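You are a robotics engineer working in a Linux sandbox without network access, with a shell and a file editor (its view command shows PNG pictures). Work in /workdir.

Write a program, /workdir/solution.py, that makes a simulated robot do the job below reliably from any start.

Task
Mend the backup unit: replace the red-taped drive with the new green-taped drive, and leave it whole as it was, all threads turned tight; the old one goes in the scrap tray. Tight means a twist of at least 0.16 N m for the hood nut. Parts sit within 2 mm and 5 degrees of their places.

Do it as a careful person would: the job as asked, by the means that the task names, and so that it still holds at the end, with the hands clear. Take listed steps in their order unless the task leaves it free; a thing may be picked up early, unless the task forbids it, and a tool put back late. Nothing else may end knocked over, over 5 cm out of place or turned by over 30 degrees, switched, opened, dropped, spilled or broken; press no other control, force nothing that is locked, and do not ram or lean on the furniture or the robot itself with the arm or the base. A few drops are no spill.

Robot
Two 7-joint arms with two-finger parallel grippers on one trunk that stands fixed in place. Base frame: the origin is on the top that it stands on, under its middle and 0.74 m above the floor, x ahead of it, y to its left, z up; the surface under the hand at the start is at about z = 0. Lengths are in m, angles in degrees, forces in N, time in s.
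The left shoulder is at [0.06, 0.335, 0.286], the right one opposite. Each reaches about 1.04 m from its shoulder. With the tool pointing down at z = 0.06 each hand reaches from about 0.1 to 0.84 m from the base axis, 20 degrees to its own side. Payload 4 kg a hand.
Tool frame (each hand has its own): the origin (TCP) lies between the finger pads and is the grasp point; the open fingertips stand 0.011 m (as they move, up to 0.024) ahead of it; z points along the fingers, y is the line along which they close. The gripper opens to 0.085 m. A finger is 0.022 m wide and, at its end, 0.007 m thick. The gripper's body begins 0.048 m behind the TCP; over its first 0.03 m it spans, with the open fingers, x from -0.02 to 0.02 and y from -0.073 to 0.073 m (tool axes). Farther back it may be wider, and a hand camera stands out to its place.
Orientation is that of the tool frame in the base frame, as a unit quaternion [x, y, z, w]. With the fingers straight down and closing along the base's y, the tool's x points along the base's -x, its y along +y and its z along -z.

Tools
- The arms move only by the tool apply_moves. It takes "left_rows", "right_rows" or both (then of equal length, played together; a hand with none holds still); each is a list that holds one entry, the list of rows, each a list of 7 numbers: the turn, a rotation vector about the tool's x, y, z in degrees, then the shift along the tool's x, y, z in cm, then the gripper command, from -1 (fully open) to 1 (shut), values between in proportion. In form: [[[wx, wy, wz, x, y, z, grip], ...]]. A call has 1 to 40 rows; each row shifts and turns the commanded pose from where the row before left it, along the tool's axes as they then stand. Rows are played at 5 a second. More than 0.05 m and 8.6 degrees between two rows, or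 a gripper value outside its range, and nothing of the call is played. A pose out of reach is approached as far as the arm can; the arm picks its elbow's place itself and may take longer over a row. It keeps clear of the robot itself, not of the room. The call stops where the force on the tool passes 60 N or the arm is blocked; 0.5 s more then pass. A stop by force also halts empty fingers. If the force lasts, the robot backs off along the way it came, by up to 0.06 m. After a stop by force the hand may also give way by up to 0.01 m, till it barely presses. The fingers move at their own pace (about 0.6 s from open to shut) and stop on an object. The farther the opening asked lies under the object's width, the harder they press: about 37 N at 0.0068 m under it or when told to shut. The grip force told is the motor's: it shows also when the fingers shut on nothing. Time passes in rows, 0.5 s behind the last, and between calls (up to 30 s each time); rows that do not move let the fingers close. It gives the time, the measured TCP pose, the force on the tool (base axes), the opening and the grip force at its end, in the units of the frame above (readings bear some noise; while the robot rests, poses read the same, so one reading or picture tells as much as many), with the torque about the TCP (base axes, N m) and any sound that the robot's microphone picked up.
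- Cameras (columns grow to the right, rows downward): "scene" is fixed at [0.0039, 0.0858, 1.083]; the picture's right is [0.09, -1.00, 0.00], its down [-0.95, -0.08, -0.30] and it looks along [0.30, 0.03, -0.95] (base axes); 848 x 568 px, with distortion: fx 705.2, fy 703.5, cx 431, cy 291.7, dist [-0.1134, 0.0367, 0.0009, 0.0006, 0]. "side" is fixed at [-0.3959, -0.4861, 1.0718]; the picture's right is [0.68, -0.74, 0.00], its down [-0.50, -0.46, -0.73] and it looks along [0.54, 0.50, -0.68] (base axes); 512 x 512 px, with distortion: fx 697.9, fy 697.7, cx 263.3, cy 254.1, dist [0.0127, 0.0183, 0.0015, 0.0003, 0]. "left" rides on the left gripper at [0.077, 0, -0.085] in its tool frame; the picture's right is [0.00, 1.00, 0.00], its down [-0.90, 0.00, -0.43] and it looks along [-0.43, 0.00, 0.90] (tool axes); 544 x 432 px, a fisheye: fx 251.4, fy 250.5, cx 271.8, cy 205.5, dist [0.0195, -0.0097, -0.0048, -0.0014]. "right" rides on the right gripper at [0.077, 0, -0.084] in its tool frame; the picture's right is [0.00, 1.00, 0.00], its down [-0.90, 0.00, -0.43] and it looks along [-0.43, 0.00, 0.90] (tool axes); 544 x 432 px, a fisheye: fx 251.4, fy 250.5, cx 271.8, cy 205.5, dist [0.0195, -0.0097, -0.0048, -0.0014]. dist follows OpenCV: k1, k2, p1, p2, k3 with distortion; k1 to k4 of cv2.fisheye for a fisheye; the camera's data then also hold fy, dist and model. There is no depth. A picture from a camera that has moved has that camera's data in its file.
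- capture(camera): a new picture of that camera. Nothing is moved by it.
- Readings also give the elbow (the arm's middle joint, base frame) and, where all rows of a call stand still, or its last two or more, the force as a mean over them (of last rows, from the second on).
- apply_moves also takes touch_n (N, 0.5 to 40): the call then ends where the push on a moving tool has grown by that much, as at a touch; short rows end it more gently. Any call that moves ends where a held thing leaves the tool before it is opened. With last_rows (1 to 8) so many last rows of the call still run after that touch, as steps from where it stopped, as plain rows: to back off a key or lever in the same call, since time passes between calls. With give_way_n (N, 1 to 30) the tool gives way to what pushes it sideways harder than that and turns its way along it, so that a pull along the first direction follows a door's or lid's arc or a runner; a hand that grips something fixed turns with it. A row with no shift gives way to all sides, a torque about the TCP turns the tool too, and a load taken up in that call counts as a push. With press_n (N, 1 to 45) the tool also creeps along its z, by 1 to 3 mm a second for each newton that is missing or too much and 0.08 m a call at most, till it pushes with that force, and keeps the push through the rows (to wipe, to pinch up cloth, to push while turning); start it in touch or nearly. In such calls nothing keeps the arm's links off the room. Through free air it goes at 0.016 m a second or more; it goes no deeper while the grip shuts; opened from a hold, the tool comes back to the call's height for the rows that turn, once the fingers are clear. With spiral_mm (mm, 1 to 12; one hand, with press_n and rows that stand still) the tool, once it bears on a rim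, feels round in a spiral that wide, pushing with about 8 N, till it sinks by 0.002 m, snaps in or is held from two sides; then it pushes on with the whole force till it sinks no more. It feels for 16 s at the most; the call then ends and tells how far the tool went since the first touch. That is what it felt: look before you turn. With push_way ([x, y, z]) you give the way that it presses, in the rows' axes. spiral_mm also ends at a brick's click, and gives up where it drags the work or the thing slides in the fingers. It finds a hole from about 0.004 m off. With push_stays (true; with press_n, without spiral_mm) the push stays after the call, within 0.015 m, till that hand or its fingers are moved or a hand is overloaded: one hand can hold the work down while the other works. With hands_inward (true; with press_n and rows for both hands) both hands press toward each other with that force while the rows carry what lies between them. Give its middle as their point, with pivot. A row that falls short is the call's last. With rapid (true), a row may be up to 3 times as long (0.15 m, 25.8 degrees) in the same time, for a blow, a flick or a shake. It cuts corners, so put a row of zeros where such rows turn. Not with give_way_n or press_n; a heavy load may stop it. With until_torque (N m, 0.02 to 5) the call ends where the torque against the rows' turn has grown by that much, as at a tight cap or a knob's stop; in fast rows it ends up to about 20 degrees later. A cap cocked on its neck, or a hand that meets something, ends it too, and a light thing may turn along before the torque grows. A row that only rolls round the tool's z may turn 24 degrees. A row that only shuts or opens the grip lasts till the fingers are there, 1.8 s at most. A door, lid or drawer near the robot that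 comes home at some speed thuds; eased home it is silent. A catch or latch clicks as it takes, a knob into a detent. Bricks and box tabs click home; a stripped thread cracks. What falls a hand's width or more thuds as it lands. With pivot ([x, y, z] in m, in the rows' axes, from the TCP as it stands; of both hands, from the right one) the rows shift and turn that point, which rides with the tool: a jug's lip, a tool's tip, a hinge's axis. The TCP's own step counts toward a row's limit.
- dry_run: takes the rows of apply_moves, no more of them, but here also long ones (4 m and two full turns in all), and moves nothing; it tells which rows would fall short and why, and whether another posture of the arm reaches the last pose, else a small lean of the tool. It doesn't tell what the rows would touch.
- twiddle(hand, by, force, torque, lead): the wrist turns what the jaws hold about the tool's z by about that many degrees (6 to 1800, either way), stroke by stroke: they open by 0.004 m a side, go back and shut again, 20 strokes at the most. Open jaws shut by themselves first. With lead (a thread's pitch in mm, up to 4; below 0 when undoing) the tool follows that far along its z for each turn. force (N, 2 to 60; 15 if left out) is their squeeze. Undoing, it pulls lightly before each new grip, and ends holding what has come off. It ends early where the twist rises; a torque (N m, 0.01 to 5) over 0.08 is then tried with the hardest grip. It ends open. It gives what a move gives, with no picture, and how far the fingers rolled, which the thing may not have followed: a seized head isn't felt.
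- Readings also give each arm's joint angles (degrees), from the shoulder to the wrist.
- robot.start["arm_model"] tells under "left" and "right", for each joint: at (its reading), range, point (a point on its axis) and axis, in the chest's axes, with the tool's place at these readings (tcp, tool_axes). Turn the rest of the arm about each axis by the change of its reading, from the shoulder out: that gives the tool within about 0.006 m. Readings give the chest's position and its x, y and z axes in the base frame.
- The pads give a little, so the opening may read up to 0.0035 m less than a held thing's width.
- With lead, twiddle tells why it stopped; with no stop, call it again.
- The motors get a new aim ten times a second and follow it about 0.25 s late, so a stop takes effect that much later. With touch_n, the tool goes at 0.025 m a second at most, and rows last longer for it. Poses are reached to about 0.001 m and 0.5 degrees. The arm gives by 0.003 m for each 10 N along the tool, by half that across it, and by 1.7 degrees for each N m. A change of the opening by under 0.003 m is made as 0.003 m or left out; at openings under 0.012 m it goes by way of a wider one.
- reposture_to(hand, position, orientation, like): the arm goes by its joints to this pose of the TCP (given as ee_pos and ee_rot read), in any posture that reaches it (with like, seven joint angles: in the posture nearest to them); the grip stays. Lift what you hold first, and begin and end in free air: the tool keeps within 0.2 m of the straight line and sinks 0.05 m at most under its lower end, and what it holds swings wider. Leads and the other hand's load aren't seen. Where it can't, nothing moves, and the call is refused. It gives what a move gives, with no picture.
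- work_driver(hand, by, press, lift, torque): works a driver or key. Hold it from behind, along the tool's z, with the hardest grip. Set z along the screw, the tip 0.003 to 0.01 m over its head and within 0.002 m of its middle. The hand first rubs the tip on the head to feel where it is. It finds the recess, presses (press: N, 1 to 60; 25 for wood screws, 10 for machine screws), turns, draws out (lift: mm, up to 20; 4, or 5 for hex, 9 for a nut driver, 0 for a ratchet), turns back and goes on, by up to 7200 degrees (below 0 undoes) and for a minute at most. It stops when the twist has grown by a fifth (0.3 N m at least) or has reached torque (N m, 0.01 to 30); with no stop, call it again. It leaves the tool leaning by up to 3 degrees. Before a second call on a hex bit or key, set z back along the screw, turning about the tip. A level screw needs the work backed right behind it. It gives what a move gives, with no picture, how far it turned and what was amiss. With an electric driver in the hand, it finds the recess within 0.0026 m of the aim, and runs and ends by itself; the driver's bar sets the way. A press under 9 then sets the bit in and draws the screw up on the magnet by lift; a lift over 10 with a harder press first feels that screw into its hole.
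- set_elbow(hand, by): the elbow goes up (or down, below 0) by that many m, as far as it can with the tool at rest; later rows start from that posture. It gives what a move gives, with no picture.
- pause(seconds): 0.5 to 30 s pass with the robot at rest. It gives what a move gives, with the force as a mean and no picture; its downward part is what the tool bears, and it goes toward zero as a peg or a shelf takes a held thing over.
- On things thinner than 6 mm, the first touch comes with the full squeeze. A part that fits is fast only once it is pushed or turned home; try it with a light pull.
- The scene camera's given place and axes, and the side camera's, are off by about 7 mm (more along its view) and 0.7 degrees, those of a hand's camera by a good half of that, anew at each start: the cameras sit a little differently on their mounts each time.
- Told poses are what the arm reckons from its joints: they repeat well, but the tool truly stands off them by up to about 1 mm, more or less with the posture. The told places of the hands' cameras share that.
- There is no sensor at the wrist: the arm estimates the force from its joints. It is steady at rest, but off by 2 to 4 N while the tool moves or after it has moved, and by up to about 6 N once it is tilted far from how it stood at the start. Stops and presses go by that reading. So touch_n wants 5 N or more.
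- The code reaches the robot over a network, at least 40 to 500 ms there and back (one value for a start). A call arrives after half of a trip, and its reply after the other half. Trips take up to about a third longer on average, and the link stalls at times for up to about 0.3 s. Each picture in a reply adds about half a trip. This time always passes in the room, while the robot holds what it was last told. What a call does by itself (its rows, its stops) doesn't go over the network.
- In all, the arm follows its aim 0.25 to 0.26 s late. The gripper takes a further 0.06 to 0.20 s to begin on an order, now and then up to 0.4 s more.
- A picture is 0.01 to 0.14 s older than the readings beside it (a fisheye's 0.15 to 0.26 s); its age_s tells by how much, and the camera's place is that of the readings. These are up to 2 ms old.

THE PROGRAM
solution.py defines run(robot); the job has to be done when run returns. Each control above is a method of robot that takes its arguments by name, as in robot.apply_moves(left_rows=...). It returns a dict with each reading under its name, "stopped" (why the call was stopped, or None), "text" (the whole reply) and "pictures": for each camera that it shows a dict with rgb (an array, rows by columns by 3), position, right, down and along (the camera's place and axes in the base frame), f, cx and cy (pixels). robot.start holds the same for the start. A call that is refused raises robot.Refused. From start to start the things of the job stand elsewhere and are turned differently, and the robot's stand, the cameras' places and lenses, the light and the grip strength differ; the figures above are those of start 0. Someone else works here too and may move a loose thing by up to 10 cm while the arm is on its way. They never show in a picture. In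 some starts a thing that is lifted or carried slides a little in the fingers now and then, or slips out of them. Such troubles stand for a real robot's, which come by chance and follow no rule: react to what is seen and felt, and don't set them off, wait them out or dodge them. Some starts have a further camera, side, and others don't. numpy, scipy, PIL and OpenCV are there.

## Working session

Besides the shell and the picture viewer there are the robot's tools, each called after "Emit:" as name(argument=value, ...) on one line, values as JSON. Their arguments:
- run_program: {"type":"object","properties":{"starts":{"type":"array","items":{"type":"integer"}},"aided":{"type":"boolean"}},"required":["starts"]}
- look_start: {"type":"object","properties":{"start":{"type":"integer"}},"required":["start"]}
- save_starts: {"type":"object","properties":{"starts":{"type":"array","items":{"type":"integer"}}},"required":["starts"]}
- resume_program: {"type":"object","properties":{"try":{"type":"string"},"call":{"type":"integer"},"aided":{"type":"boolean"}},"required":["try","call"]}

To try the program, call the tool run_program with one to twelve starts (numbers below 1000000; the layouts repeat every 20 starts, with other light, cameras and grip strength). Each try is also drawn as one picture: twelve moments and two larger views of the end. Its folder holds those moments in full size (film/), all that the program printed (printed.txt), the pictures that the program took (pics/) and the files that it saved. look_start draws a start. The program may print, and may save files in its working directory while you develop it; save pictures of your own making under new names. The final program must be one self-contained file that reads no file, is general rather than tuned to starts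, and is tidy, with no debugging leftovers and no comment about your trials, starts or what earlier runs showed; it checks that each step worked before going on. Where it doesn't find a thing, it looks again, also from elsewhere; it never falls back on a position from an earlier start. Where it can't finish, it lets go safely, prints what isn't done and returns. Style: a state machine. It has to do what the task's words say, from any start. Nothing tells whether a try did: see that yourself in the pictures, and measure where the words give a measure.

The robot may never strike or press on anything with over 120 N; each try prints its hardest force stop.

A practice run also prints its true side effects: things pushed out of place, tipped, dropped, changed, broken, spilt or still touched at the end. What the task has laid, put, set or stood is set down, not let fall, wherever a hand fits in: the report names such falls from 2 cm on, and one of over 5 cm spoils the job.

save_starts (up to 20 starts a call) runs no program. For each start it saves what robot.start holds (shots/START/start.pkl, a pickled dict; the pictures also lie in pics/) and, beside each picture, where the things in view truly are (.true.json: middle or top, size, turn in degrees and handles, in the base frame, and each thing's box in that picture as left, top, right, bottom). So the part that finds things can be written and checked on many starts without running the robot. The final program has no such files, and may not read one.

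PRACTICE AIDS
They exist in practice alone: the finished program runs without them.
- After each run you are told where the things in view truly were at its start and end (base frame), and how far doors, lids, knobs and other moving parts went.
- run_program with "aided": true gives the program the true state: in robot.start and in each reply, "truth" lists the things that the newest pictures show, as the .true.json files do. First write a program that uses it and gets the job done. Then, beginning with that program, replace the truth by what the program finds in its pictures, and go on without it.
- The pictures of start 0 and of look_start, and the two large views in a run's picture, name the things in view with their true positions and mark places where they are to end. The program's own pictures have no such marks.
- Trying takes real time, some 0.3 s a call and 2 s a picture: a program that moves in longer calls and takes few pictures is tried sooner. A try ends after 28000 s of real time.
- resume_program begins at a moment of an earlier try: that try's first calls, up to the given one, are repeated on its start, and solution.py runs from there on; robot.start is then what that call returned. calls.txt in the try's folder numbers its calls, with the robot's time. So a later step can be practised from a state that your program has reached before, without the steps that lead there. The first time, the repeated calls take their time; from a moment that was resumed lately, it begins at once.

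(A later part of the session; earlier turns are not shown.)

```bash
cd /workdir && ls && ls src dev && cat src/a_geometry.py
```

```text
a.png
b.png
cam.py
dev
m0.png
m12.png
m18.png
m6.png
mk.sh
pics
runs
shots
show.py
solution.py
src
start0
dev:
base.py
e1.py
e10.py
e11.py
e12.py
e13.py
e2.py
e3.py
e4.py
e5.py
e6.py
e7.py
e8.py
e9.py
kin.py
mounts.pkl
t1.py
t2.py
v1.py
v2.py
v3.py
v4.py

src:
a_geometry.py
b_models.py
c_vision.py
"""Mend the backup unit: swap the red-taped drive for the green-taped one.

One arm does the work, guided by its hand camera. Every part is a small model of
painted faces and boxes: the faces are fitted to pictures to get the part's pose,
the boxes keep grasps and paths clear. A state machine takes the unit apart and
puts it together; each state looks first, so it can be entered again after a mishap.

Poses are 4 x 4 matrices in metres. A part's frame has its origin under the middle
of its foot, z up, and y along the line on which the fingers close on it.
"""
import itertools
import re
from enum import Enum, auto

import cv2
import numpy as np
from scipy.optimize import least_squares
from scipy.spatial.transform import Rotation

MM = 0.001
UP = np.array([0.0, 0.0, 1.0])

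BOARD_TOP = 8 * MM
STUD_X = 66 * MM
STUD_TOP = 145 * MM
BAY_FLOOR = 20 * MM
BAR_SEAT = 120 * MM
HOOD_SEAT = 86 * MM
NUT_SEAT = 133 * MM
TRAY_FLOOR = 4 * MM


# ---------------------------------------------------------------- poses and boxes

def shift(x=0.0, y=0.0, z=0.0):
    pose = np.eye(4)
    pose[:3, 3] = x, y, z
    return pose


def turn(axis, degrees):
    pose = np.eye(4)
    pose[:3, :3] = Rotation.from_euler(axis, degrees, degrees=True).as_matrix()
    return pose


def upright(x, y, z, degrees):
    return shift(x, y, z) @ turn('z', degrees)


def nudges(steps):
    """Poses from rows of (shift, rotation vector in radians)."""
    steps = np.asarray(steps, float)
    poses = np.zeros(steps.shape[:-1] + (4, 4))
    poses[..., :3, :3] = Rotation.from_rotvec(steps[..., 3:]).as_matrix()
    poses[..., :3, 3] = steps[..., :3]
    poses[..., 3, 3] = 1.0
    return poses


def step_of(pose):
    return np.r_[pose[:3, 3], Rotation.from_matrix(pose[:3, :3]).as_rotvec()]


def spread(x, y, z, about_x, about_y, about_z):
    """How far a pose may be off, from millimetres and degrees."""
    return np.r_[np.array([x, y, z]) * MM, np.radians([about_x, about_y, about_z])] + 1e-6


def inverse(pose):
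    return np.linalg.inv(pose)


def rotated(pose, vectors):
    return vectors @ np.swapaxes(pose[..., :3, :3], -1, -2)


def placed(pose, points):
    return rotated(pose, points) + pose[..., None, :3, 3]


def normalised(vectors):
    return vectors / (np.linalg.norm(vectors, axis=-1, keepdims=True) + 1e-12)


def heading(pose):
    return np.degrees(np.arctan2(pose[1, 0], pose[0, 0]))


def lean(pose):
    """Degrees between a frame's z and straight up."""
    return np.degrees(np.arccos(np.clip(pose[2, 2], -1, 1)))


def wrapped(degrees, middle=0.0):
    return (degrees - middle + 180) % 360 - 180 + middle


def apart(a, b):
    """Level distance between two poses."""
    return np.linalg.norm(a[:2, 3] - b[:2, 3])


FINGERS_DOWN = turn('x', 180)


class Boxes:
    """A set of oriented boxes."""

    def __init__(self, frames, halves):
        self.frames = np.reshape(frames, (-1, 4, 4))
        self.halves = np.reshape(halves, (-1, 3))

    @classmethod
    def of(cls, *spans):
        """Boxes from (x0, x1, y0, y1, z0, z1) in millimetres."""
        spans = np.reshape(spans, (-1, 3, 2)) * MM
        return cls([shift(*middle) for middle in spans.mean(2)], np.abs(np.diff(spans)) / 2)

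    def __add__(self, other):
        return Boxes(np.r_[self.frames, other.frames], np.r_[self.halves, other.halves])

    def at(self, pose):
        return Boxes(pose @ self.frames, self.halves)

    def corners(self):
        signs = np.array(list(itertools.product((-1, 1), repeat=3)))
        return placed(self.frames, signs * self.halves[:, None]).reshape(-1, 3)

    def bottom(self):
        return self.corners()[:, 2].min()

    def gap(self, other):
        """A lower bound of the distance to another set; below zero where they overlap."""
        if not len(other.halves):
            return np.inf
        mine, theirs = np.broadcast_arrays(np.swapaxes(self.frames[:, None, :3, :3], -1, -2),
                                           np.swapaxes(other.frames[None, :, :3, :3], -1, -2))
        across = np.cross(mine[:, :, :, None], theirs[:, :, None]).reshape(*mine.shape[:2], 9, 3)
        axes = np.concatenate([mine, theirs, normalised(across)], axis=2)
        between = self.frames[:, None, :3, 3] - other.frames[None, :, :3, 3]
        gaps = np.abs(axes @ between[..., None])
        gaps -= np.abs(axes @ np.swapaxes(mine, -1, -2)) @ self.halves[:, None, :, None]
        gaps -= np.abs(axes @ np.swapaxes(theirs, -1, -2)) @ other.halves[None, :, :, None]
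        gaps[np.linalg.norm(axes, axis=-1) < 0.5] = -np.inf
        return gaps.max(axis=(2, 3)).min()

    def depth(self, origin, rays):
        """Distance along each ray to the first box that it meets."""
        nearest = np.full(rays.shape[:-1], np.inf, np.float32)
        for frame, half in zip(self.frames, self.halves):
            start = (origin - frame[:3, 3]) @ frame[:3, :3]
            slope = rays @ frame[:3, :3] + 1e-9
            a, b = (-half - start) / slope, (half - start) / slope
            enter, leave = np.minimum(a, b).max(-1), np.maximum(a, b).min(-1)
            nearest = np.where((enter < leave) & (enter > 0), np.minimum(nearest, enter), nearest)
        return nearest


NOTHING = Boxes([], [])


def fingertip(opening):
    """How far the fingertips stand ahead of the TCP."""
    return np.interp(opening / MM, [22, 40, 70, 85], [23.8, 22.3, 16, 11]) * MM


def hand_boxes(opening):
    """Fingers, linkage, body, wrist and camera in the tool frame."""
    side, tip = opening / MM / 2, fingertip(opening) / MM
    spans = [(-20, 20, -73, 73, -78, -48), (-38, 38, -60, 60, -140, -78),
             (-47, 47, -47, 47, -330, -140), (40, 100, -22, 22, -120, -72)]
    for sign in (-1, 1):
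        spans += [(-11, 11, sign * side, sign * (side + 7.5), tip - 38, tip),
                  (-12, 12, sign * side, sign * (side + 16), tip - 46, tip - 19),
                  (-19, 19, sign * (side - 8), sign * (side + 31), -50, tip - 44)]
    return Boxes.of(*spans)
```

```bash
cd /workdir && cat src/b_models.py src/c_vision.py
```

```text
# ---------------------------------------------------------------- models of the parts

class Face:
    """A flat painted patch: points inside it, and points on its outline with their way out."""

    def __init__(self, paint, middle, normal, area, inside, rim, outward, weight, key, sharp):
        self.paint, self.middle, self.normal = paint, np.array(middle, float), np.array(normal, float)
        self.area, self.inside, self.rim, self.outward = area, inside, rim, outward
        self.weight, self.key, self.sharp = weight, key, sharp

    @classmethod
    def rectangle(cls, paint, span, facing, weight=1.0, key=False, sharp=True, corner=2.0):
        """span is (x0, x1, y0, y1, z0, z1) in millimetres, flat along one axis."""
        span = np.reshape(span, (3, 2)) * MM
        middle, half = span.mean(1), np.abs(np.diff(span))[:, 0] / 2
        flat = int(np.argmin(half))
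        a, b = [axis for axis in range(3) if axis != flat]
        axes = np.eye(3)

        def cells(length, step):
            count = int(np.clip(round(2 * length / step), 2, 12))
            return ((np.arange(count) + 0.5) / count * 2 - 1) * length

        step = np.sqrt(half[a] * half[b]) / 2.5
        inside = [middle + i * axes[a] + j * axes[b]
                  for i in cells(half[a], step) for j in cells(half[b], step)]
        rim, outward = [], []
        for (along, across), sign in itertools.product(((a, b), (b, a)), (-1, 1)):
            for i in cells(max(half[along] - corner * MM, MM), 2 * MM):
                rim.append(middle + i * axes[along] + sign * half[across] * axes[across])
                outward.append(sign * axes[across])
        return cls(paint, middle, facing * axes[flat], 4 * half[a] * half[b], np.array(inside),
                   np.array(rim), np.array(outward), weight, key, sharp)

    @classmethod
    def disc(cls, paint, x, z, radius, facing, weight=1.0, key=False, count=32):
        middle, radius = np.array([x, 0, z]) * MM, radius * MM
        angles = np.linspace(0, 2 * np.pi, count, endpoint=False)
        outward = np.c_[np.cos(angles), np.sin(angles), np.zeros(count)]
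        inside = middle + radius * np.r_[0.5 * outward[::4], 0.8 * outward[1::2]]
        return cls(paint, middle, facing * UP, np.pi * radius ** 2, inside,
                   middle + radius * outward, outward, weight, key, True)

    @classmethod
    def hole(cls, x, z, radius, facing):
        """The edge of a hole, seen from the face around it."""
        face = cls.disc('dark', x, z, radius, facing, weight=0.0, count=16)
        face.inside = face.rim + 2.5 * MM * face.outward
        face.outward = -face.outward
        return face

    def at(self, pose):
        return Face(self.paint, placed(pose, self.middle[None])[0], rotated(pose, self.normal),
                    self.area, placed(pose, self.inside), placed(pose, self.rim),
                    rotated(pose, self.outward), self.weight, self.key, self.sharp)


class Model:
    """What a part looks like, the room it takes, and the ways in which it can rest."""

    def __init__(self, faces, boxes, rests=(np.eye(4),), twins=(np.eye(4),)):
        self.faces, self.boxes, self.rests, self.twins = faces, boxes, rests, twins
        corners = boxes.corners()
        self.middle = (corners.min(0) + corners.max(0)) / 2
        points, normals, paints, weights = [], [], [], []
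        for face in faces:
            groups = [(face.inside, face.weight * face.area)] if face.weight else []
            if face.key:
                around = (face.rim + 3 * MM * face.outward)[::2]
                groups.append((around, -0.5 * face.weight * face.area))
            for group, weight in groups:
                points += list(group)
                normals += [face.normal] * len(group)
                paints += [PAINTS.index(face.paint)] * len(group)
                weights += [weight / len(group)] * len(group)
        self.points, self.normals = np.array(points), np.array(normals)
        self.paints, self.weights = np.array(paints), np.array(weights)


PAINTS = ('teal', 'green', 'red', 'orange', 'brass', 'dull brass', 'white', 'dark')


def flipped(height):
    return shift(z=height) @ turn('x', 180)


def drive_model(tape):
    rectangle = Face.rectangle
    faces = [rectangle(tape, (-4.7, 4.7, 14, 34, 100, 100), 1, 6, key=True),
             rectangle(tape, (-4.7, 4.7, -34, -14, 100, 100), 1, 6, key=True),
             rectangle('dark', (-4, 4, -13, 13, 100, 100), 1, 2, sharp=False),
             rectangle('green', (5, 5, -30, 30, 9, 51.5), 1, 1, key=True),
             rectangle('dark', (5, 5, -34, 34, 53, 100), 1, 0.4),
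             rectangle(tape, (-5, -5, -27, 27, 78, 92), -1, 2, key=True),
             rectangle('white', (-5, -5, -33, 33, 6, 76), -1, 0.6, sharp=False)]
    label = rectangle('white', (-5, -5, -34, 34, 5, 99), -1, 0.0, corner=5)
    return Model(faces + [label], Boxes.of((-5, 5, -35, 35, 0, 100)),
                 rests=(np.eye(4), turn('y', 90), turn('y', -90), turn('x', 90), turn('x', -90)))


def nut_model():
    wall = Face.rectangle('dull brass', (11, 11, -4.5, 4.5, 0, 16), 1, 0.5, sharp=False)
    wall.inside = wall.inside[::5]
    faces = [Face.disc('brass', 0, 16, 11.5, 1, key=True), Face.disc('brass', 0, 0, 11.5, -1, key=True)]
    for z, facing in ((16, 1), (0, -1)):
        faces.append(Face.hole(0, z, 2.5, facing))
    faces += [wall.at(turn('z', angle)) for angle in range(0, 360, 45)]
    return Model(faces, Boxes.of((-11.3, 11.3, -11.3, 11.3, 0, 16)),
                 rests=(np.eye(4), turn('y', 90)), twins=(np.eye(4), flipped(16 * MM)))


def hood_model():
    rectangle = Face.rectangle
    faces = [rectangle('white', (-29.5, 29.5, -8, 8, 74, 74), 1, 5, key=True),
             rectangle('dark', (-78, 78, -46, 46, 47, 47), 1, 0.4),
             Face.hole(66, 47, 3, 1), Face.hole(-66, 47, 3, 1)]
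    for sign in (-1, 1):
        faces += [rectangle('dark', (-78, 78, sign * 46, sign * 46, 0, 47), sign, 0.3, sharp=False),
                  rectangle('dark', (sign * 78, sign * 78, -46, 46, 0, 47), sign, 0.3, sharp=False)]
    return Model(faces, Boxes.of((-78, 78, -46, 46, 0, 47), (-30, 30, -8, 8, 47, 74)),
                 rests=(np.eye(4), turn('x', 90)), twins=(np.eye(4), turn('z', 180)))


def bar_model():
    faces = []
    for z, sign in ((10, 1), (0, -1)):
        faces += [Face.rectangle('orange', (-73, 73, -12, 12, z, z), sign, key=True, corner=4),
                  Face.rectangle('orange', (-73, 73, sign * 12, sign * 12, 0, 10), sign, 0.7, sharp=False),
                  Face.hole(66, z, 3.2, sign), Face.hole(-66, z, 3.2, sign)]
    twins = [a @ b for a in (np.eye(4), flipped(10 * MM)) for b in (np.eye(4), turn('z', 180))]
    return Model(faces, Boxes.of((-73, 73, -12, 12, 0, 10)), rests=(np.eye(4), turn('x', 90)), twins=twins)


def tray_model():
    opening = Face.rectangle('red', (-80, 80, -62.5, 62.5, 35, 35), 1, key=True, corner=14)
    boxes = Boxes.of((-80, 80, -62.5, 62.5, 0, 4), (-80, 80, 59, 62.5, 0, 35), (-80, 80, -62.5, -59, 0, 35),
                     (76.5, 80, -62.5, 62.5, 0, 35), (-80, -76.5, -62.5, 62.5, 0, 35))
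    return Model([opening], boxes, twins=(np.eye(4), turn('z', 180)))


OLD_DRIVE, NEW_DRIVE = drive_model('red'), drive_model('green')
NUT, HOOD, BAR, TRAY = nut_model(), hood_model(), bar_model(), tray_model()
HOLDER = Boxes.of((-14, 14, -44, 44, 0, 31))
CASE = Boxes.of((-78, 78, -46, 46, 0, 86), (-87, 87, -55, 55, 0, 24), (-50, 50, -35, 35, 86, 120),
                (62, 70, -4, 4, 86, 145), (-70, -62, -4, 4, 86, 145))
STUDS = Model([Face.disc('white', x, 145, 2.4, 1, count=16) for x in (-66, 66)], CASE)
CLOSED_UNIT = Model([face.at(shift(z=HOOD_SEAT)) for face in HOOD.faces[:2]]
                    + [Face.disc('brass', x, 149, 11.5, 1, 8, key=True) for x in (-66, 66)], CASE)


# ---------------------------------------------------------------- vision

BOARD_COLOUR = np.array([90.0, 165.0, 168.0])


def ramp(values, zero, one):
    return np.clip((values - zero) / (one - zero), 0, 1)


def paint_maps(rgb):
    """How much each pixel looks like each of PAINTS, with the board as the colour reference."""
    image = rgb.astype(np.float32)
    hue, saturation, value = cv2.split(cv2.cvtColor(image / 255, cv2.COLOR_RGB2HSV))
    board = (np.abs(hue - 178) < 22) & (saturation > 0.25) & (value > 0.25)
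    if board.mean() > 0.01:
        image *= (BOARD_COLOUR / np.median(image[board], axis=0)).astype(np.float32)
    hue, saturation, value = cv2.split(cv2.cvtColor(image / 255, cv2.COLOR_RGB2HSV))

    def tint(middle, width, least):
        near = ramp(np.abs(wrapped(hue - middle)), width + 5, width - 5)
        return near * ramp(saturation, least - 0.07, least + 0.07) * ramp(value, 0.08, 0.14)

    white = ramp(saturation, 0.27, 0.17) * ramp(value, 0.52, 0.64)
    yellow = tint(45, 24, 0.25)
    maps = {'teal': tint(181, 15, 0.25) * ramp(value, 0.25, 0.35),
            'green': tint(128, 28, 0.24),
            'red': tint(0, 15, 0.4),
            'orange': tint(40, 18, 0.3),
            'brass': np.maximum(yellow * ramp(value, 0.28, 0.4), white * ramp(value, 0.8, 0.9)),
            'dull brass': yellow,
            'white': white,
            'dark': ramp(value, 0.5, 0.4) * np.maximum(ramp(saturation, 0.35, 0.25), ramp(value, 0.2, 0.12))}
    return np.dstack([maps[name] for name in PAINTS]).astype(np.float32)


class View:
    """One picture with its camera."""

    def __init__(self, picture, frame):
        self.picture, self.frame = picture, frame
        self.rgb = picture['rgb'].astype(np.float32)
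        self.paints = paint_maps(picture['rgb'])
        self.focal = np.array([picture['f'], picture.get('fy', picture['f'])])
        self.centre = np.array([picture['cx'], picture['cy']])
        self.size = np.array(self.rgb.shape[1::-1])
        self.depth = None

    @property
    def origin(self):
        return self.frame[:3, 3]

    def bend(self, angle):
        """Distance from the picture's centre, in focal lengths, of a ray at this angle."""
        k = self.picture.get('dist', np.zeros(5))
        if self.picture.get('model') == 'fisheye':
            square = angle * angle
            return angle * (1 + square * (k[0] + square * (k[1] + square * (k[2] + square * k[3]))))
        radius = np.tan(np.minimum(angle, 0.9))
        return radius * (1 + radius ** 2 * (k[0] + radius ** 2 * k[1]))

    def project(self, points):
        local = (points - self.origin) @ self.frame[:3, :3]
        radius = np.hypot(local[..., 0], local[..., 1]) + 1e-12
        scale = self.bend(np.minimum(np.arctan2(radius, local[..., 2]), 1.5)) / radius
        return local[..., :2] * scale[..., None] * self.focal + self.centre

    def rays(self, pixels):
        offset = (pixels - self.centre) / self.focal
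        radius = np.linalg.norm(offset, axis=-1, keepdims=True) + 1e-12
        angles = np.linspace(0, 1.5, 300)
        angle = np.interp(radius, self.bend(angles), angles)
        return np.concatenate([offset / radius * np.sin(angle), np.cos(angle)], -1) @ self.frame[:3, :3].T

    def mask(self, boxes):
        """From now on, take what lies behind these boxes as hidden."""
        pixels = np.dstack(np.meshgrid(np.arange(0, self.size[0], 3), np.arange(0, self.size[1], 3))) + 1.0
        depth = boxes.depth(self.origin, self.rays(pixels))
        depth[np.linalg.norm((pixels - self.centre) / self.focal, axis=-1) > 1.05] = 0
        self.depth = depth

    def lookup(self, points):
        """Each point's pixel as (row, column), and whether the camera can see it."""
        pixels = np.rint(self.project(points)).astype(int)
        seen = ((pixels > 1) & (pixels < self.size - 2)).all(-1)
        column, row = np.moveaxis(np.clip(pixels, 0, self.size - 1), -1, 0)
        if self.depth is not None:
            seen &= np.linalg.norm(points - self.origin, axis=-1) < self.depth[row // 3, column // 3] + 6 * MM
        return row, column, seen

    def colours(self, pixels):
        return cv2.remap(self.rgb, pixels.astype(np.float32), None, cv2.INTER_LINEAR)

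    def blobs(self, paint, most=14):
        """Rays to the middles of the largest patches of a paint."""
        region = (self.paints[..., PAINTS.index(paint)] > 0.5).astype(np.uint8)
        _, _, stats, middles = cv2.connectedComponentsWithStats(cv2.morphologyEx(region, cv2.MORPH_OPEN, np.ones((2, 2))))
        order = 1 + np.argsort(-stats[1:, cv2.CC_STAT_AREA])[:most]
        return self.rays(middles[order[stats[order, cv2.CC_STAT_AREA] >= 12]])


def evidence(model, poses, views):
    """For each pose: the painted area that agrees less that which doesn't, and the area in sight."""
    points, normals = placed(poses, model.points), rotated(poses, model.normals)
    score, in_sight = 0.0, 0.0
    for view in views:
        row, column, seen = view.lookup(points)
        facing = np.maximum((normals * normalised(view.origin - points)).sum(-1), 0) * seen
        paint = view.paints[row, column, model.paints]
        score += (facing * model.weights * np.where(model.weights > 0, 2 * paint - 1, 2 * paint)).sum(-1)
        in_sight += (facing * np.maximum(model.weights, 0)).sum(-1)
    return score, in_sight


def climb(model, pose, views, width, rounds=9, tries=120):
    """Improve a pose's evidence by ever narrower random steps about the part's middle."""
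    random = np.random.default_rng(0)
    to_middle, back = shift(*model.middle), shift(*-model.middle)
    mean, best, best_score = np.zeros(6), pose, -np.inf
    for _ in range(rounds):
        steps = mean + width * np.r_[np.zeros((1, 6)), random.standard_normal((tries, 6))]
        poses = pose @ to_middle @ nudges(steps) @ back
        scores = evidence(model, poses, views)[0]
        scores -= 0.02 * np.abs(scores).max() * np.linalg.norm(steps[:, 3:], axis=1)
        elite = np.argsort(-scores)[:tries // 8]
        mean, width = steps[elite].mean(0), 0.75 * steps[elite].std(0) + 0.15 * width
        if scores[elite[0]] > best_score:
            best, best_score = poses[elite[0]], scores[elite[0]]
    return best


def find_edges(model, pose, view, reach):
    """Look across the model's outlines for the true edges.

    Gives the outline points that were found, their pixels, the directions across the
    edge, and the number of points that were looked for.
    """
    found, wanted = [], 0
    for face in model.faces:
        seen_face = face.at(pose)
        if not face.sharp or seen_face.normal @ normalised(view.origin - seen_face.middle) < 0.22:
            continue
        seen, inner = view.lookup(seen_face.rim)[2], view.lookup(seen_face.inside)[2]
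        if seen.sum() < 3 or inner.sum() < 3:
            continue
        rim, outward = seen_face.rim[seen], seen_face.outward[seen]
        pixels = view.project(rim)
        along = view.project(rim + 0.1 * MM * np.cross(seen_face.normal, outward)) - pixels
        across = normalised(along[:, ::-1] * [1, -1])
        across *= np.sign((across * (view.project(rim + 0.1 * MM * outward) - pixels)).sum(1))[:, None]
        span = max(2.0, reach * view.focal[0] / np.linalg.norm(view.origin - seen_face.middle))
        offsets = np.arange(-span - 2, span + 2.01, 0.25)
        own = np.median(view.colours(view.project(seen_face.inside[inner])[None])[0], axis=0)
        change = np.linalg.norm(view.colours(pixels[:, None] + across[:, None] * offsets[:, None]) - own, axis=2)
        change = cv2.GaussianBlur(change, (9, 1), 2.0)
        rise = change[:, 8:] - change[:, :-8]
        pure = ramp(change[:, :-8] / (change[:, 8:] + 1), 0.95, 0.6)
        merit = np.sqrt(np.maximum(rise, 0)) * pure * np.exp(-0.4 * (offsets[4:-4] / span) ** 2)
        rows, peak = np.arange(len(rim)), np.argmax(merit, axis=1)
        nearby = np.clip(peak[:, None] + np.arange(-4, 5), 0, rise.shape[1] - 1)
        mass = np.maximum(rise[rows[:, None], nearby], 0) ** 4 + 1e-9
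        offset = (offsets[4:-4][nearby] * mass).sum(1) / mass.sum(1)
        good = (rise[rows, peak] > 12) & (pure[rows, peak] > 0.3) & (np.abs(offset) < span)
        found.append(np.c_[face.rim[seen], pixels + across * offset[:, None], across][good])
        wanted += len(rim)
    found = np.concatenate(found) if found else np.zeros((0, 7))
    return found[:, :3], found[:, 3:5], found[:, 5:], wanted


def fit_edges(model, pose, views, width, prior=None):
    """Fit a pose to the outlines; width says how far it may lie from the prior.

    Gives the pose and the share of the outline that lies on an edge.
    """
    prior = pose if prior is None else prior
    to_middle, back = shift(*model.middle), shift(*-model.middle)
    state, share = np.r_[step_of(back @ inverse(prior) @ pose @ to_middle) / width, 0.0], 0.0

    def pose_of(state):
        return prior @ to_middle @ nudges(state[:6] * width) @ back

    for reach in (2.5 * MM, 1.5 * MM, MM):
        edges = [find_edges(model, pose, view, reach) for view in views]
        if sum(len(edge[0]) for edge in edges) < 8:
            return pose, 0.0

        def misses(state):
            trial = pose_of(state)
            return np.concatenate([((view.project(placed(trial, points)) - pixels) * across).sum(1)
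                                   for view, (points, pixels, across, _) in zip(views, edges)]) + 0.2 * state[6]

        def residuals(state):
            miss = misses(state)
            return np.r_[np.sign(miss) * np.sqrt(np.log1p((miss / 0.6) ** 2)) * 0.7, state]

        state = least_squares(residuals, state, method='lm', xtol=1e-4, ftol=1e-5).x
        pose = pose_of(state)
        share = (np.abs(misses(state)) < 0.9).sum() / sum(edge[3] for edge in edges)
    return pose, share


def guesses(model, views, heights, rests):
    """Poses in which a key face of the model lies on a patch of its paint."""
    poses = []
    headings = np.array([turn('z', angle) for angle in range(0, 360, 15)])
    for view, rest in itertools.product(views, rests):
        lift = -model.boxes.at(rest).bottom()
        for face in model.faces:
            if not face.key or rotated(rest, face.normal)[2] < -0.1:
                continue
            rays = view.blobs(face.paint)
            rays = rays[rays[:, 2] < -0.3]
            turned = headings @ rest
            offsets = rotated(turned, face.middle[None])[:, 0]
            for height in heights:
                hits = view.origin + rays * ((height + lift + offsets[0, 2] - view.origin[2]) / rays[:, 2:])
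                batch = np.tile(turned, (len(hits), 1, 1, 1))
                batch[..., :3, 3] = hits[:, None] - offsets
                poses.append(batch.reshape(-1, 4, 4))
    return np.concatenate(poses)


def best_apart(model, poses, views, count):
    """The best few of many poses, leaving out those that are like a better one."""
    if not len(poses):
        return []
    scores = np.concatenate([evidence(model, chunk, views)[0] for chunk in np.array_split(poses, len(poses) // 500 + 1)])
    middles, chosen = placed(poses, model.middle[None])[:, 0], []
    while len(chosen) < count and scores.max() > -np.inf:
        best = np.argmax(scores)
        chosen.append(poses[best])
        alike = np.abs(poses[:, 2, :3] @ poses[best, 2, :3]) > 0.7
        scores[alike & (np.linalg.norm(middles - middles[best], axis=1) < 25 * MM)] = -np.inf
    return chosen
```

```bash
cd /workdir && cat dev/base.py dev/t1.py dev/t2.py mk.sh show.py; cat shots/0/pics/*scene*.true.json | head -c 3500
```

```text
import numpy as np, cv2, pickle, math
from scipy.spatial.transform import Rotation as Rot

def down(yaw=0.0, tilt=0.0):
    """Tool pointing down, turned by yaw about base z, then tilted about its own y."""
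    return Rot.from_euler('z', yaw, degrees=True) * Rot.from_quat([0, 1, 0, 0]) * Rot.from_euler('y', tilt, degrees=True)

def gcmd(w):
    return float(np.clip(1 - 2 * w / 0.085, -1, 1))

class H:
    def __init__(s, robot, name, grip=-1.0):
        s.r = robot; s.n = name; s.g = grip
        s.take(robot.start); s.sync()
    def take(s, o):
        s.o = o
        s.p = np.array(o[s.n + '_ee_pos']); s.R = Rot.from_quat(o[s.n + '_ee_rot'])
        s.w = o[s.n + '_grip_width']; s.F = np.array(o[s.n + '_ft_force']); s.T = np.array(o[s.n + '_ft_torque'])
        return o
    def sync(s):
        s.cp = s.p.copy(); s.cR = s.R
    def rows(s, p, R, step=0.04, ang=8.0):
        d = p - s.cp; rv = (s.cR.inv() * R).as_rotvec(degrees=True)
        n = max(1, int(math.ceil(max(np.linalg.norm(d) / step, np.linalg.norm(rv) / ang))))
        out = []; Rc = s.cR
        for i in range(n):
            out.append([*map(float, rv / n), *map(float, Rc.inv().apply(d / n) * 100), s.g])
            Rc = Rc * Rot.from_rotvec(rv / n, degrees=True)
        return out
    def play(s, rows, **k):
        return s.take(s.r.apply_moves(**{s.n + '_rows': [rows]}, **k))
    def go(s, p=None, R=None, step=0.04, ang=8.0, still=0, tag='', **k):
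        p = s.cp if p is None else np.array(p, float); R = s.cR if R is None else R
        rows = s.rows(p, R, step, ang) + [[0, 0, 0, 0, 0, 0, s.g]] * still
        for i in range(0, len(rows), 40):
            o = s.play(rows[i:i + 40], **k)
            if o['stopped']: break
        s.cp = p; s.cR = R
        s.log('go ' + tag)
        if o['stopped'] or k: s.sync()
        return o
    def grip(s, w, tag=''):
        s.g = gcmd(w)
        o = s.play([[0, 0, 0, 0, 0, 0, s.g]]); s.log('grip ' + tag); return o
    def log(s, tag):
        o = s.o
        extra = [l for l in o['text'].split('\n') if not l.startswith(('left_', 'right_', 'chest', 't:', 'left joints', 'right joints'))]
        f = lambda v, k=1, n=1: ' '.join(f'{x*k:.{n}f}' for x in v)
        if tag.strip() != 'go' or extra: print(f"{o['t']:.0f} {tag} p={f(s.p,1000)} e={f(s.p-s.cp,1000)} a={f((s.R*s.cR.inv()).as_rotvec(degrees=True))} w={s.w*1000:.1f}/{o[s.n+'_grip_force']:.0f} F={f(s.F)} T={f(s.T,1,2)} {' | '.join(e[:110] for e in extra)}")
    def cap(s, name, cam=None):
        o = s.r.capture(camera=cam or s.n)
        pickle.dump(dict(o), open(name + '.pkl', 'wb'))
        return o

def truth(o, name):
    return [t for t in o.get('truth', []) if t['name'] == name]

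def tr(o, *names):
    for t in o.get('truth', []):
        if any(n in t['name'] for n in names) and t.get('centre',[0,0,0])[2] > ZMIN: print('    T', t['name'], t.get('centre'), t.get('yaw'), t.get('tilt'))
def roll(A, deg, dz=0.0, g=None, **k):
    n = int(math.ceil(abs(deg) / 24))
    return [[0, 0, deg / n, 0, 0, dz * 100 / n, A.g if g is None else g]] * n
def path(A, poses, tag='', **k):
    rows = []
    for p, R in poses:
        rows += A.rows(np.array(p), R); A.cp = np.array(p); A.cR = R
    o = A.play(rows, **k); A.log('path ' + tag)
    if o['stopped']: A.sync()
    return o
ZMIN = 0.1
import pickle,glob,time,sys
exec(''.join(open(f).read() for f in sorted(glob.glob('/workdir/src/[abc]_*.py'))))
np.set_printoptions(precision=2,suppress=True,linewidth=170)
def load(f):
    o=pickle.load(open(f,'rb')); p=list(o['pictures'].values())[0]
    F=np.eye(4); F[:3,:3]=Rotation.from_matrix(np.array([p['right'],p['down'],p['along']]).T).as_matrix(); F[:3,3]=p['position']
    return View(p,F),o.get('truth',[])
COL=np.array([(0,90,90),(0,255,0),(255,0,0),(255,128,0),(255,255,0),(120,100,0),(255,255,255),(0,0,130)],np.float32)
def pm(v):
    w=v.paints*np.array([1,1,1,1.01,1.02,.9,1,1]); k=w.argmax(2); return (COL[k]*v.paints.max(2)[...,None]).astype(np.uint8)[:,:,::-1]
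if __name__=='__main__':
    fs=['runs/004_start0/i0.pkl','runs/005_start0/d4.pkl','runs/006_start0/g0.pkl','runs/009_start0/n1.pkl','runs/013_start6/k5.pkl','runs/013_start10/k5.pkl','runs/014_start3/g4.pkl','runs/013_start7/g30.pkl']
    L=[cv2.resize(pm(load(f)[0]),None,fx=.72,fy=.72,interpolation=cv2.INTER_AREA) for f in fs]
    cv2.imwrite('a.png',np.vstack([np.hstack(L[:4]),np.hstack(L[4:])]))
exec(open('/workdir/dev/t1.py').read().split("if __name__")[0])
M=pickle.load(open('dev/mounts.pkl','rb'))
S={}
def norm(v):
    im=v.rgb.copy(); h,s,val=cv2.split(cv2.cvtColor(im/255,cv2.COLOR_RGB2HSV)); b=(np.abs(h-178)<22)&(s>0.25)&(val>0.25)
    med=np.median(im[b],axis=0); S.setdefault('gain',[]).append((BOARD_COLOUR/med)[None]); return cv2.cvtColor((im*(BOARD_COLOUR/med)/255).astype(np.float32),cv2.COLOR_RGB2HSV)
for d,x in M.items():
    for k in ['v0','k0','k1','k2','k3','k4','k5','k6','g1','g30']:
        v,T=load(f'{d}/{k}.pkl'); v.frame=v.frame@nudges(x[:6]); v.mask(NOTHING); hsv=norm(v)
        U=upright(x[6],x[7],0,90)
        def add(n,P):
            r,c,s=v.lookup(P); S.setdefault(n,[]).append(hsv[r[s],c[s]])
        if k[0]!='g':
            for f in CLOSED_UNIT.faces[2:]: add('nut',f.at(U).inside[8:])
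            add('handle',CLOSED_UNIT.faces[0].at(U).inside); add('hood',placed(U,np.array([[.05,.035,.133],[-.05,-.035,.133],[.05,-.035,.133],[-.05,.035,.133]])))
        if k=='v0': add('table',placed(U,np.array([[0,.14,0],[.1,.2,0],[-.1,.15,0],[.05,.25,0]])))
        if k in('g1','g30'):
            g=[t for t in T if t['name']=='green-taped drive'][0]['centre']; G=upright(g[0]+x[6]-round(x[6],2),g[1]+x[7]-round(x[7]*20)/20,g[2]-.05,90)
            add('tape',np.array([f.at(G).middle for f in NEW_DRIVE.faces[:2]]))
            if k=='g30': add('pcb',NEW_DRIVE.faces[3].at(G).inside[7:-7]); add('face',NEW_DRIVE.faces[4].at(G).inside[7:-7])
for n,L in S.items():
    A=np.concatenate(L); print(n,*[np.percentile(A[:,i],[1,10,50,90,99]) for i in range(3)])
A=np.concatenate(S['nut']); B=A[A[:,2]>0.95]; print('glare',*[np.percentile(B[:,i],[1,10,50,90,99]) for i in range(3)])
#!/bin/bash
cat dev/base.py "$@" > solution.py
import sys,pickle,cv2,numpy as np,os
# show.py out scale cols files...
out=sys.argv[1]; sc=float(sys.argv[2]); cols=int(sys.argv[3]); L=[]
for f in sys.argv[4:]:
    crop=None
    if '@' in f: f,c=f.split('@'); crop=list(map(int,c.split(',')))
    if f.endswith('.pkl'):
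        o=pickle.load(open(f,'rb')); im=list(o['pictures'].values())[0]['rgb'][:,:,::-1]
    else: im=cv2.imread(f)
    if crop: im=im[crop[1]:crop[3],crop[0]:crop[2]]
    im=cv2.resize(np.ascontiguousarray(im),None,fx=sc,fy=sc,interpolation=cv2.INTER_CUBIC)
    cv2.putText(im,os.path.basename(f)[:-4],(3,14),0,0.5,(0,255,255),1)
    L.append(im)
h=max(i.shape[0] for i in L);w=max(i.shape[1] for i in L)
L=[cv2.copyMakeBorder(i,0,h-i.shape[0],0,w-i.shape[1],0) for i in L]
while len(L)%cols: L.append(0*L[0])
cv2.imwrite(out,np.vstack([np.hstack(L[j:j+cols]) for j in range(0,len(L),cols)]))
{"time_s": 0.0, "things": [{"name": "black hood", "centre": [0.29, 0.15, 0.123], "size": [0.156, 0.092, 0.074], "yaw": -90.0, "tilt": 0, "foot_top_z": [0.086, 0.16], "box": [353, 271, 466, 347]}, {"name": "green-taped drive", "centre": [0.325, 0.0, 0.058], "size": [0.01, 0.07, 0.1], "yaw": -90.0, "tilt": 0, "foot_top_z": [0.008, 0.108], "box": [505, 272, 518, 329]}, {"name": "hood nut", "centre": [0.29, 0.216, 0.141], "size": [0.023, 0.023, 0.016], "yaw": -90.0, "tilt": 0, "foot_top_z": [0.133, 0.149], "box": [355, 290, 372, 308]}, {"name": "hood nut", "centre": [0.29, 0.084, 0.141], "size": [0.023, 0.023, 0.016], "yaw": -90.0, "tilt": 0, "foot_top_z": [0.133, 0.149], "box": [448, 296, 464, 315]}, {"name": "scrap", "top": [0.325, -0.135, 0.012], "size": [0.154, 0.119], "yaw": -90.0}, {"name": "rumpled work t-shirt", "centre": [0.592, -0.057, 0.044], "corners": [[0.502, 0.014, 0.003], [0.528, -0.205, 0.007], [0.677, -0.158, 0.002], [0.655, 0.019, 0.061]], "top_z": 0.144, "own_corners": [[0.498, -0.065, 0.003], [0.602, -0.039, 0.002], [0.511, -0.186, 0.012], [0.523, 0.002, 0.001]], "lies_open": 0.12, "neck": [0.702, -0.089, 0.005], "box": [490, 103, 632, 221]}, {"name": "drive leaflet", "centre":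 [0.624, 0.362, 0.133], "size": [0.42, 0.193, 0.265], "yaw": -93.0, "tilt": 0, "foot_top_z": [0.0, 0.265], "box": [148, -1, 435, 202]}, {"name": "backup unit case", "centre": [0.29, 0.15, 0.077], "size": [0.156, 0.092, 0.137], "yaw": -90.0, "tilt": 0, "foot_top_z": [0.008, 0.145], "box": [356, 297, 461, 357]}, {"name": "teal work board", "centre": [0.345, 0.15, 0.019], "size": [0.76, 0.28, 0.038], "yaw": -90.0, "tilt": 0, "foot_top_z": [0.0, 0.038], "box": [184, 203, 650, 396]}, {"name": "scrap tray", "centre": [0.325, -0.135, 0.026], "size": [0.16, 0.125, 0.035], "yaw": -90.0, "tilt": 0, "foot_top_z": [0.008, 0.043], "box": [541, 272, 646, 358]}]}
```

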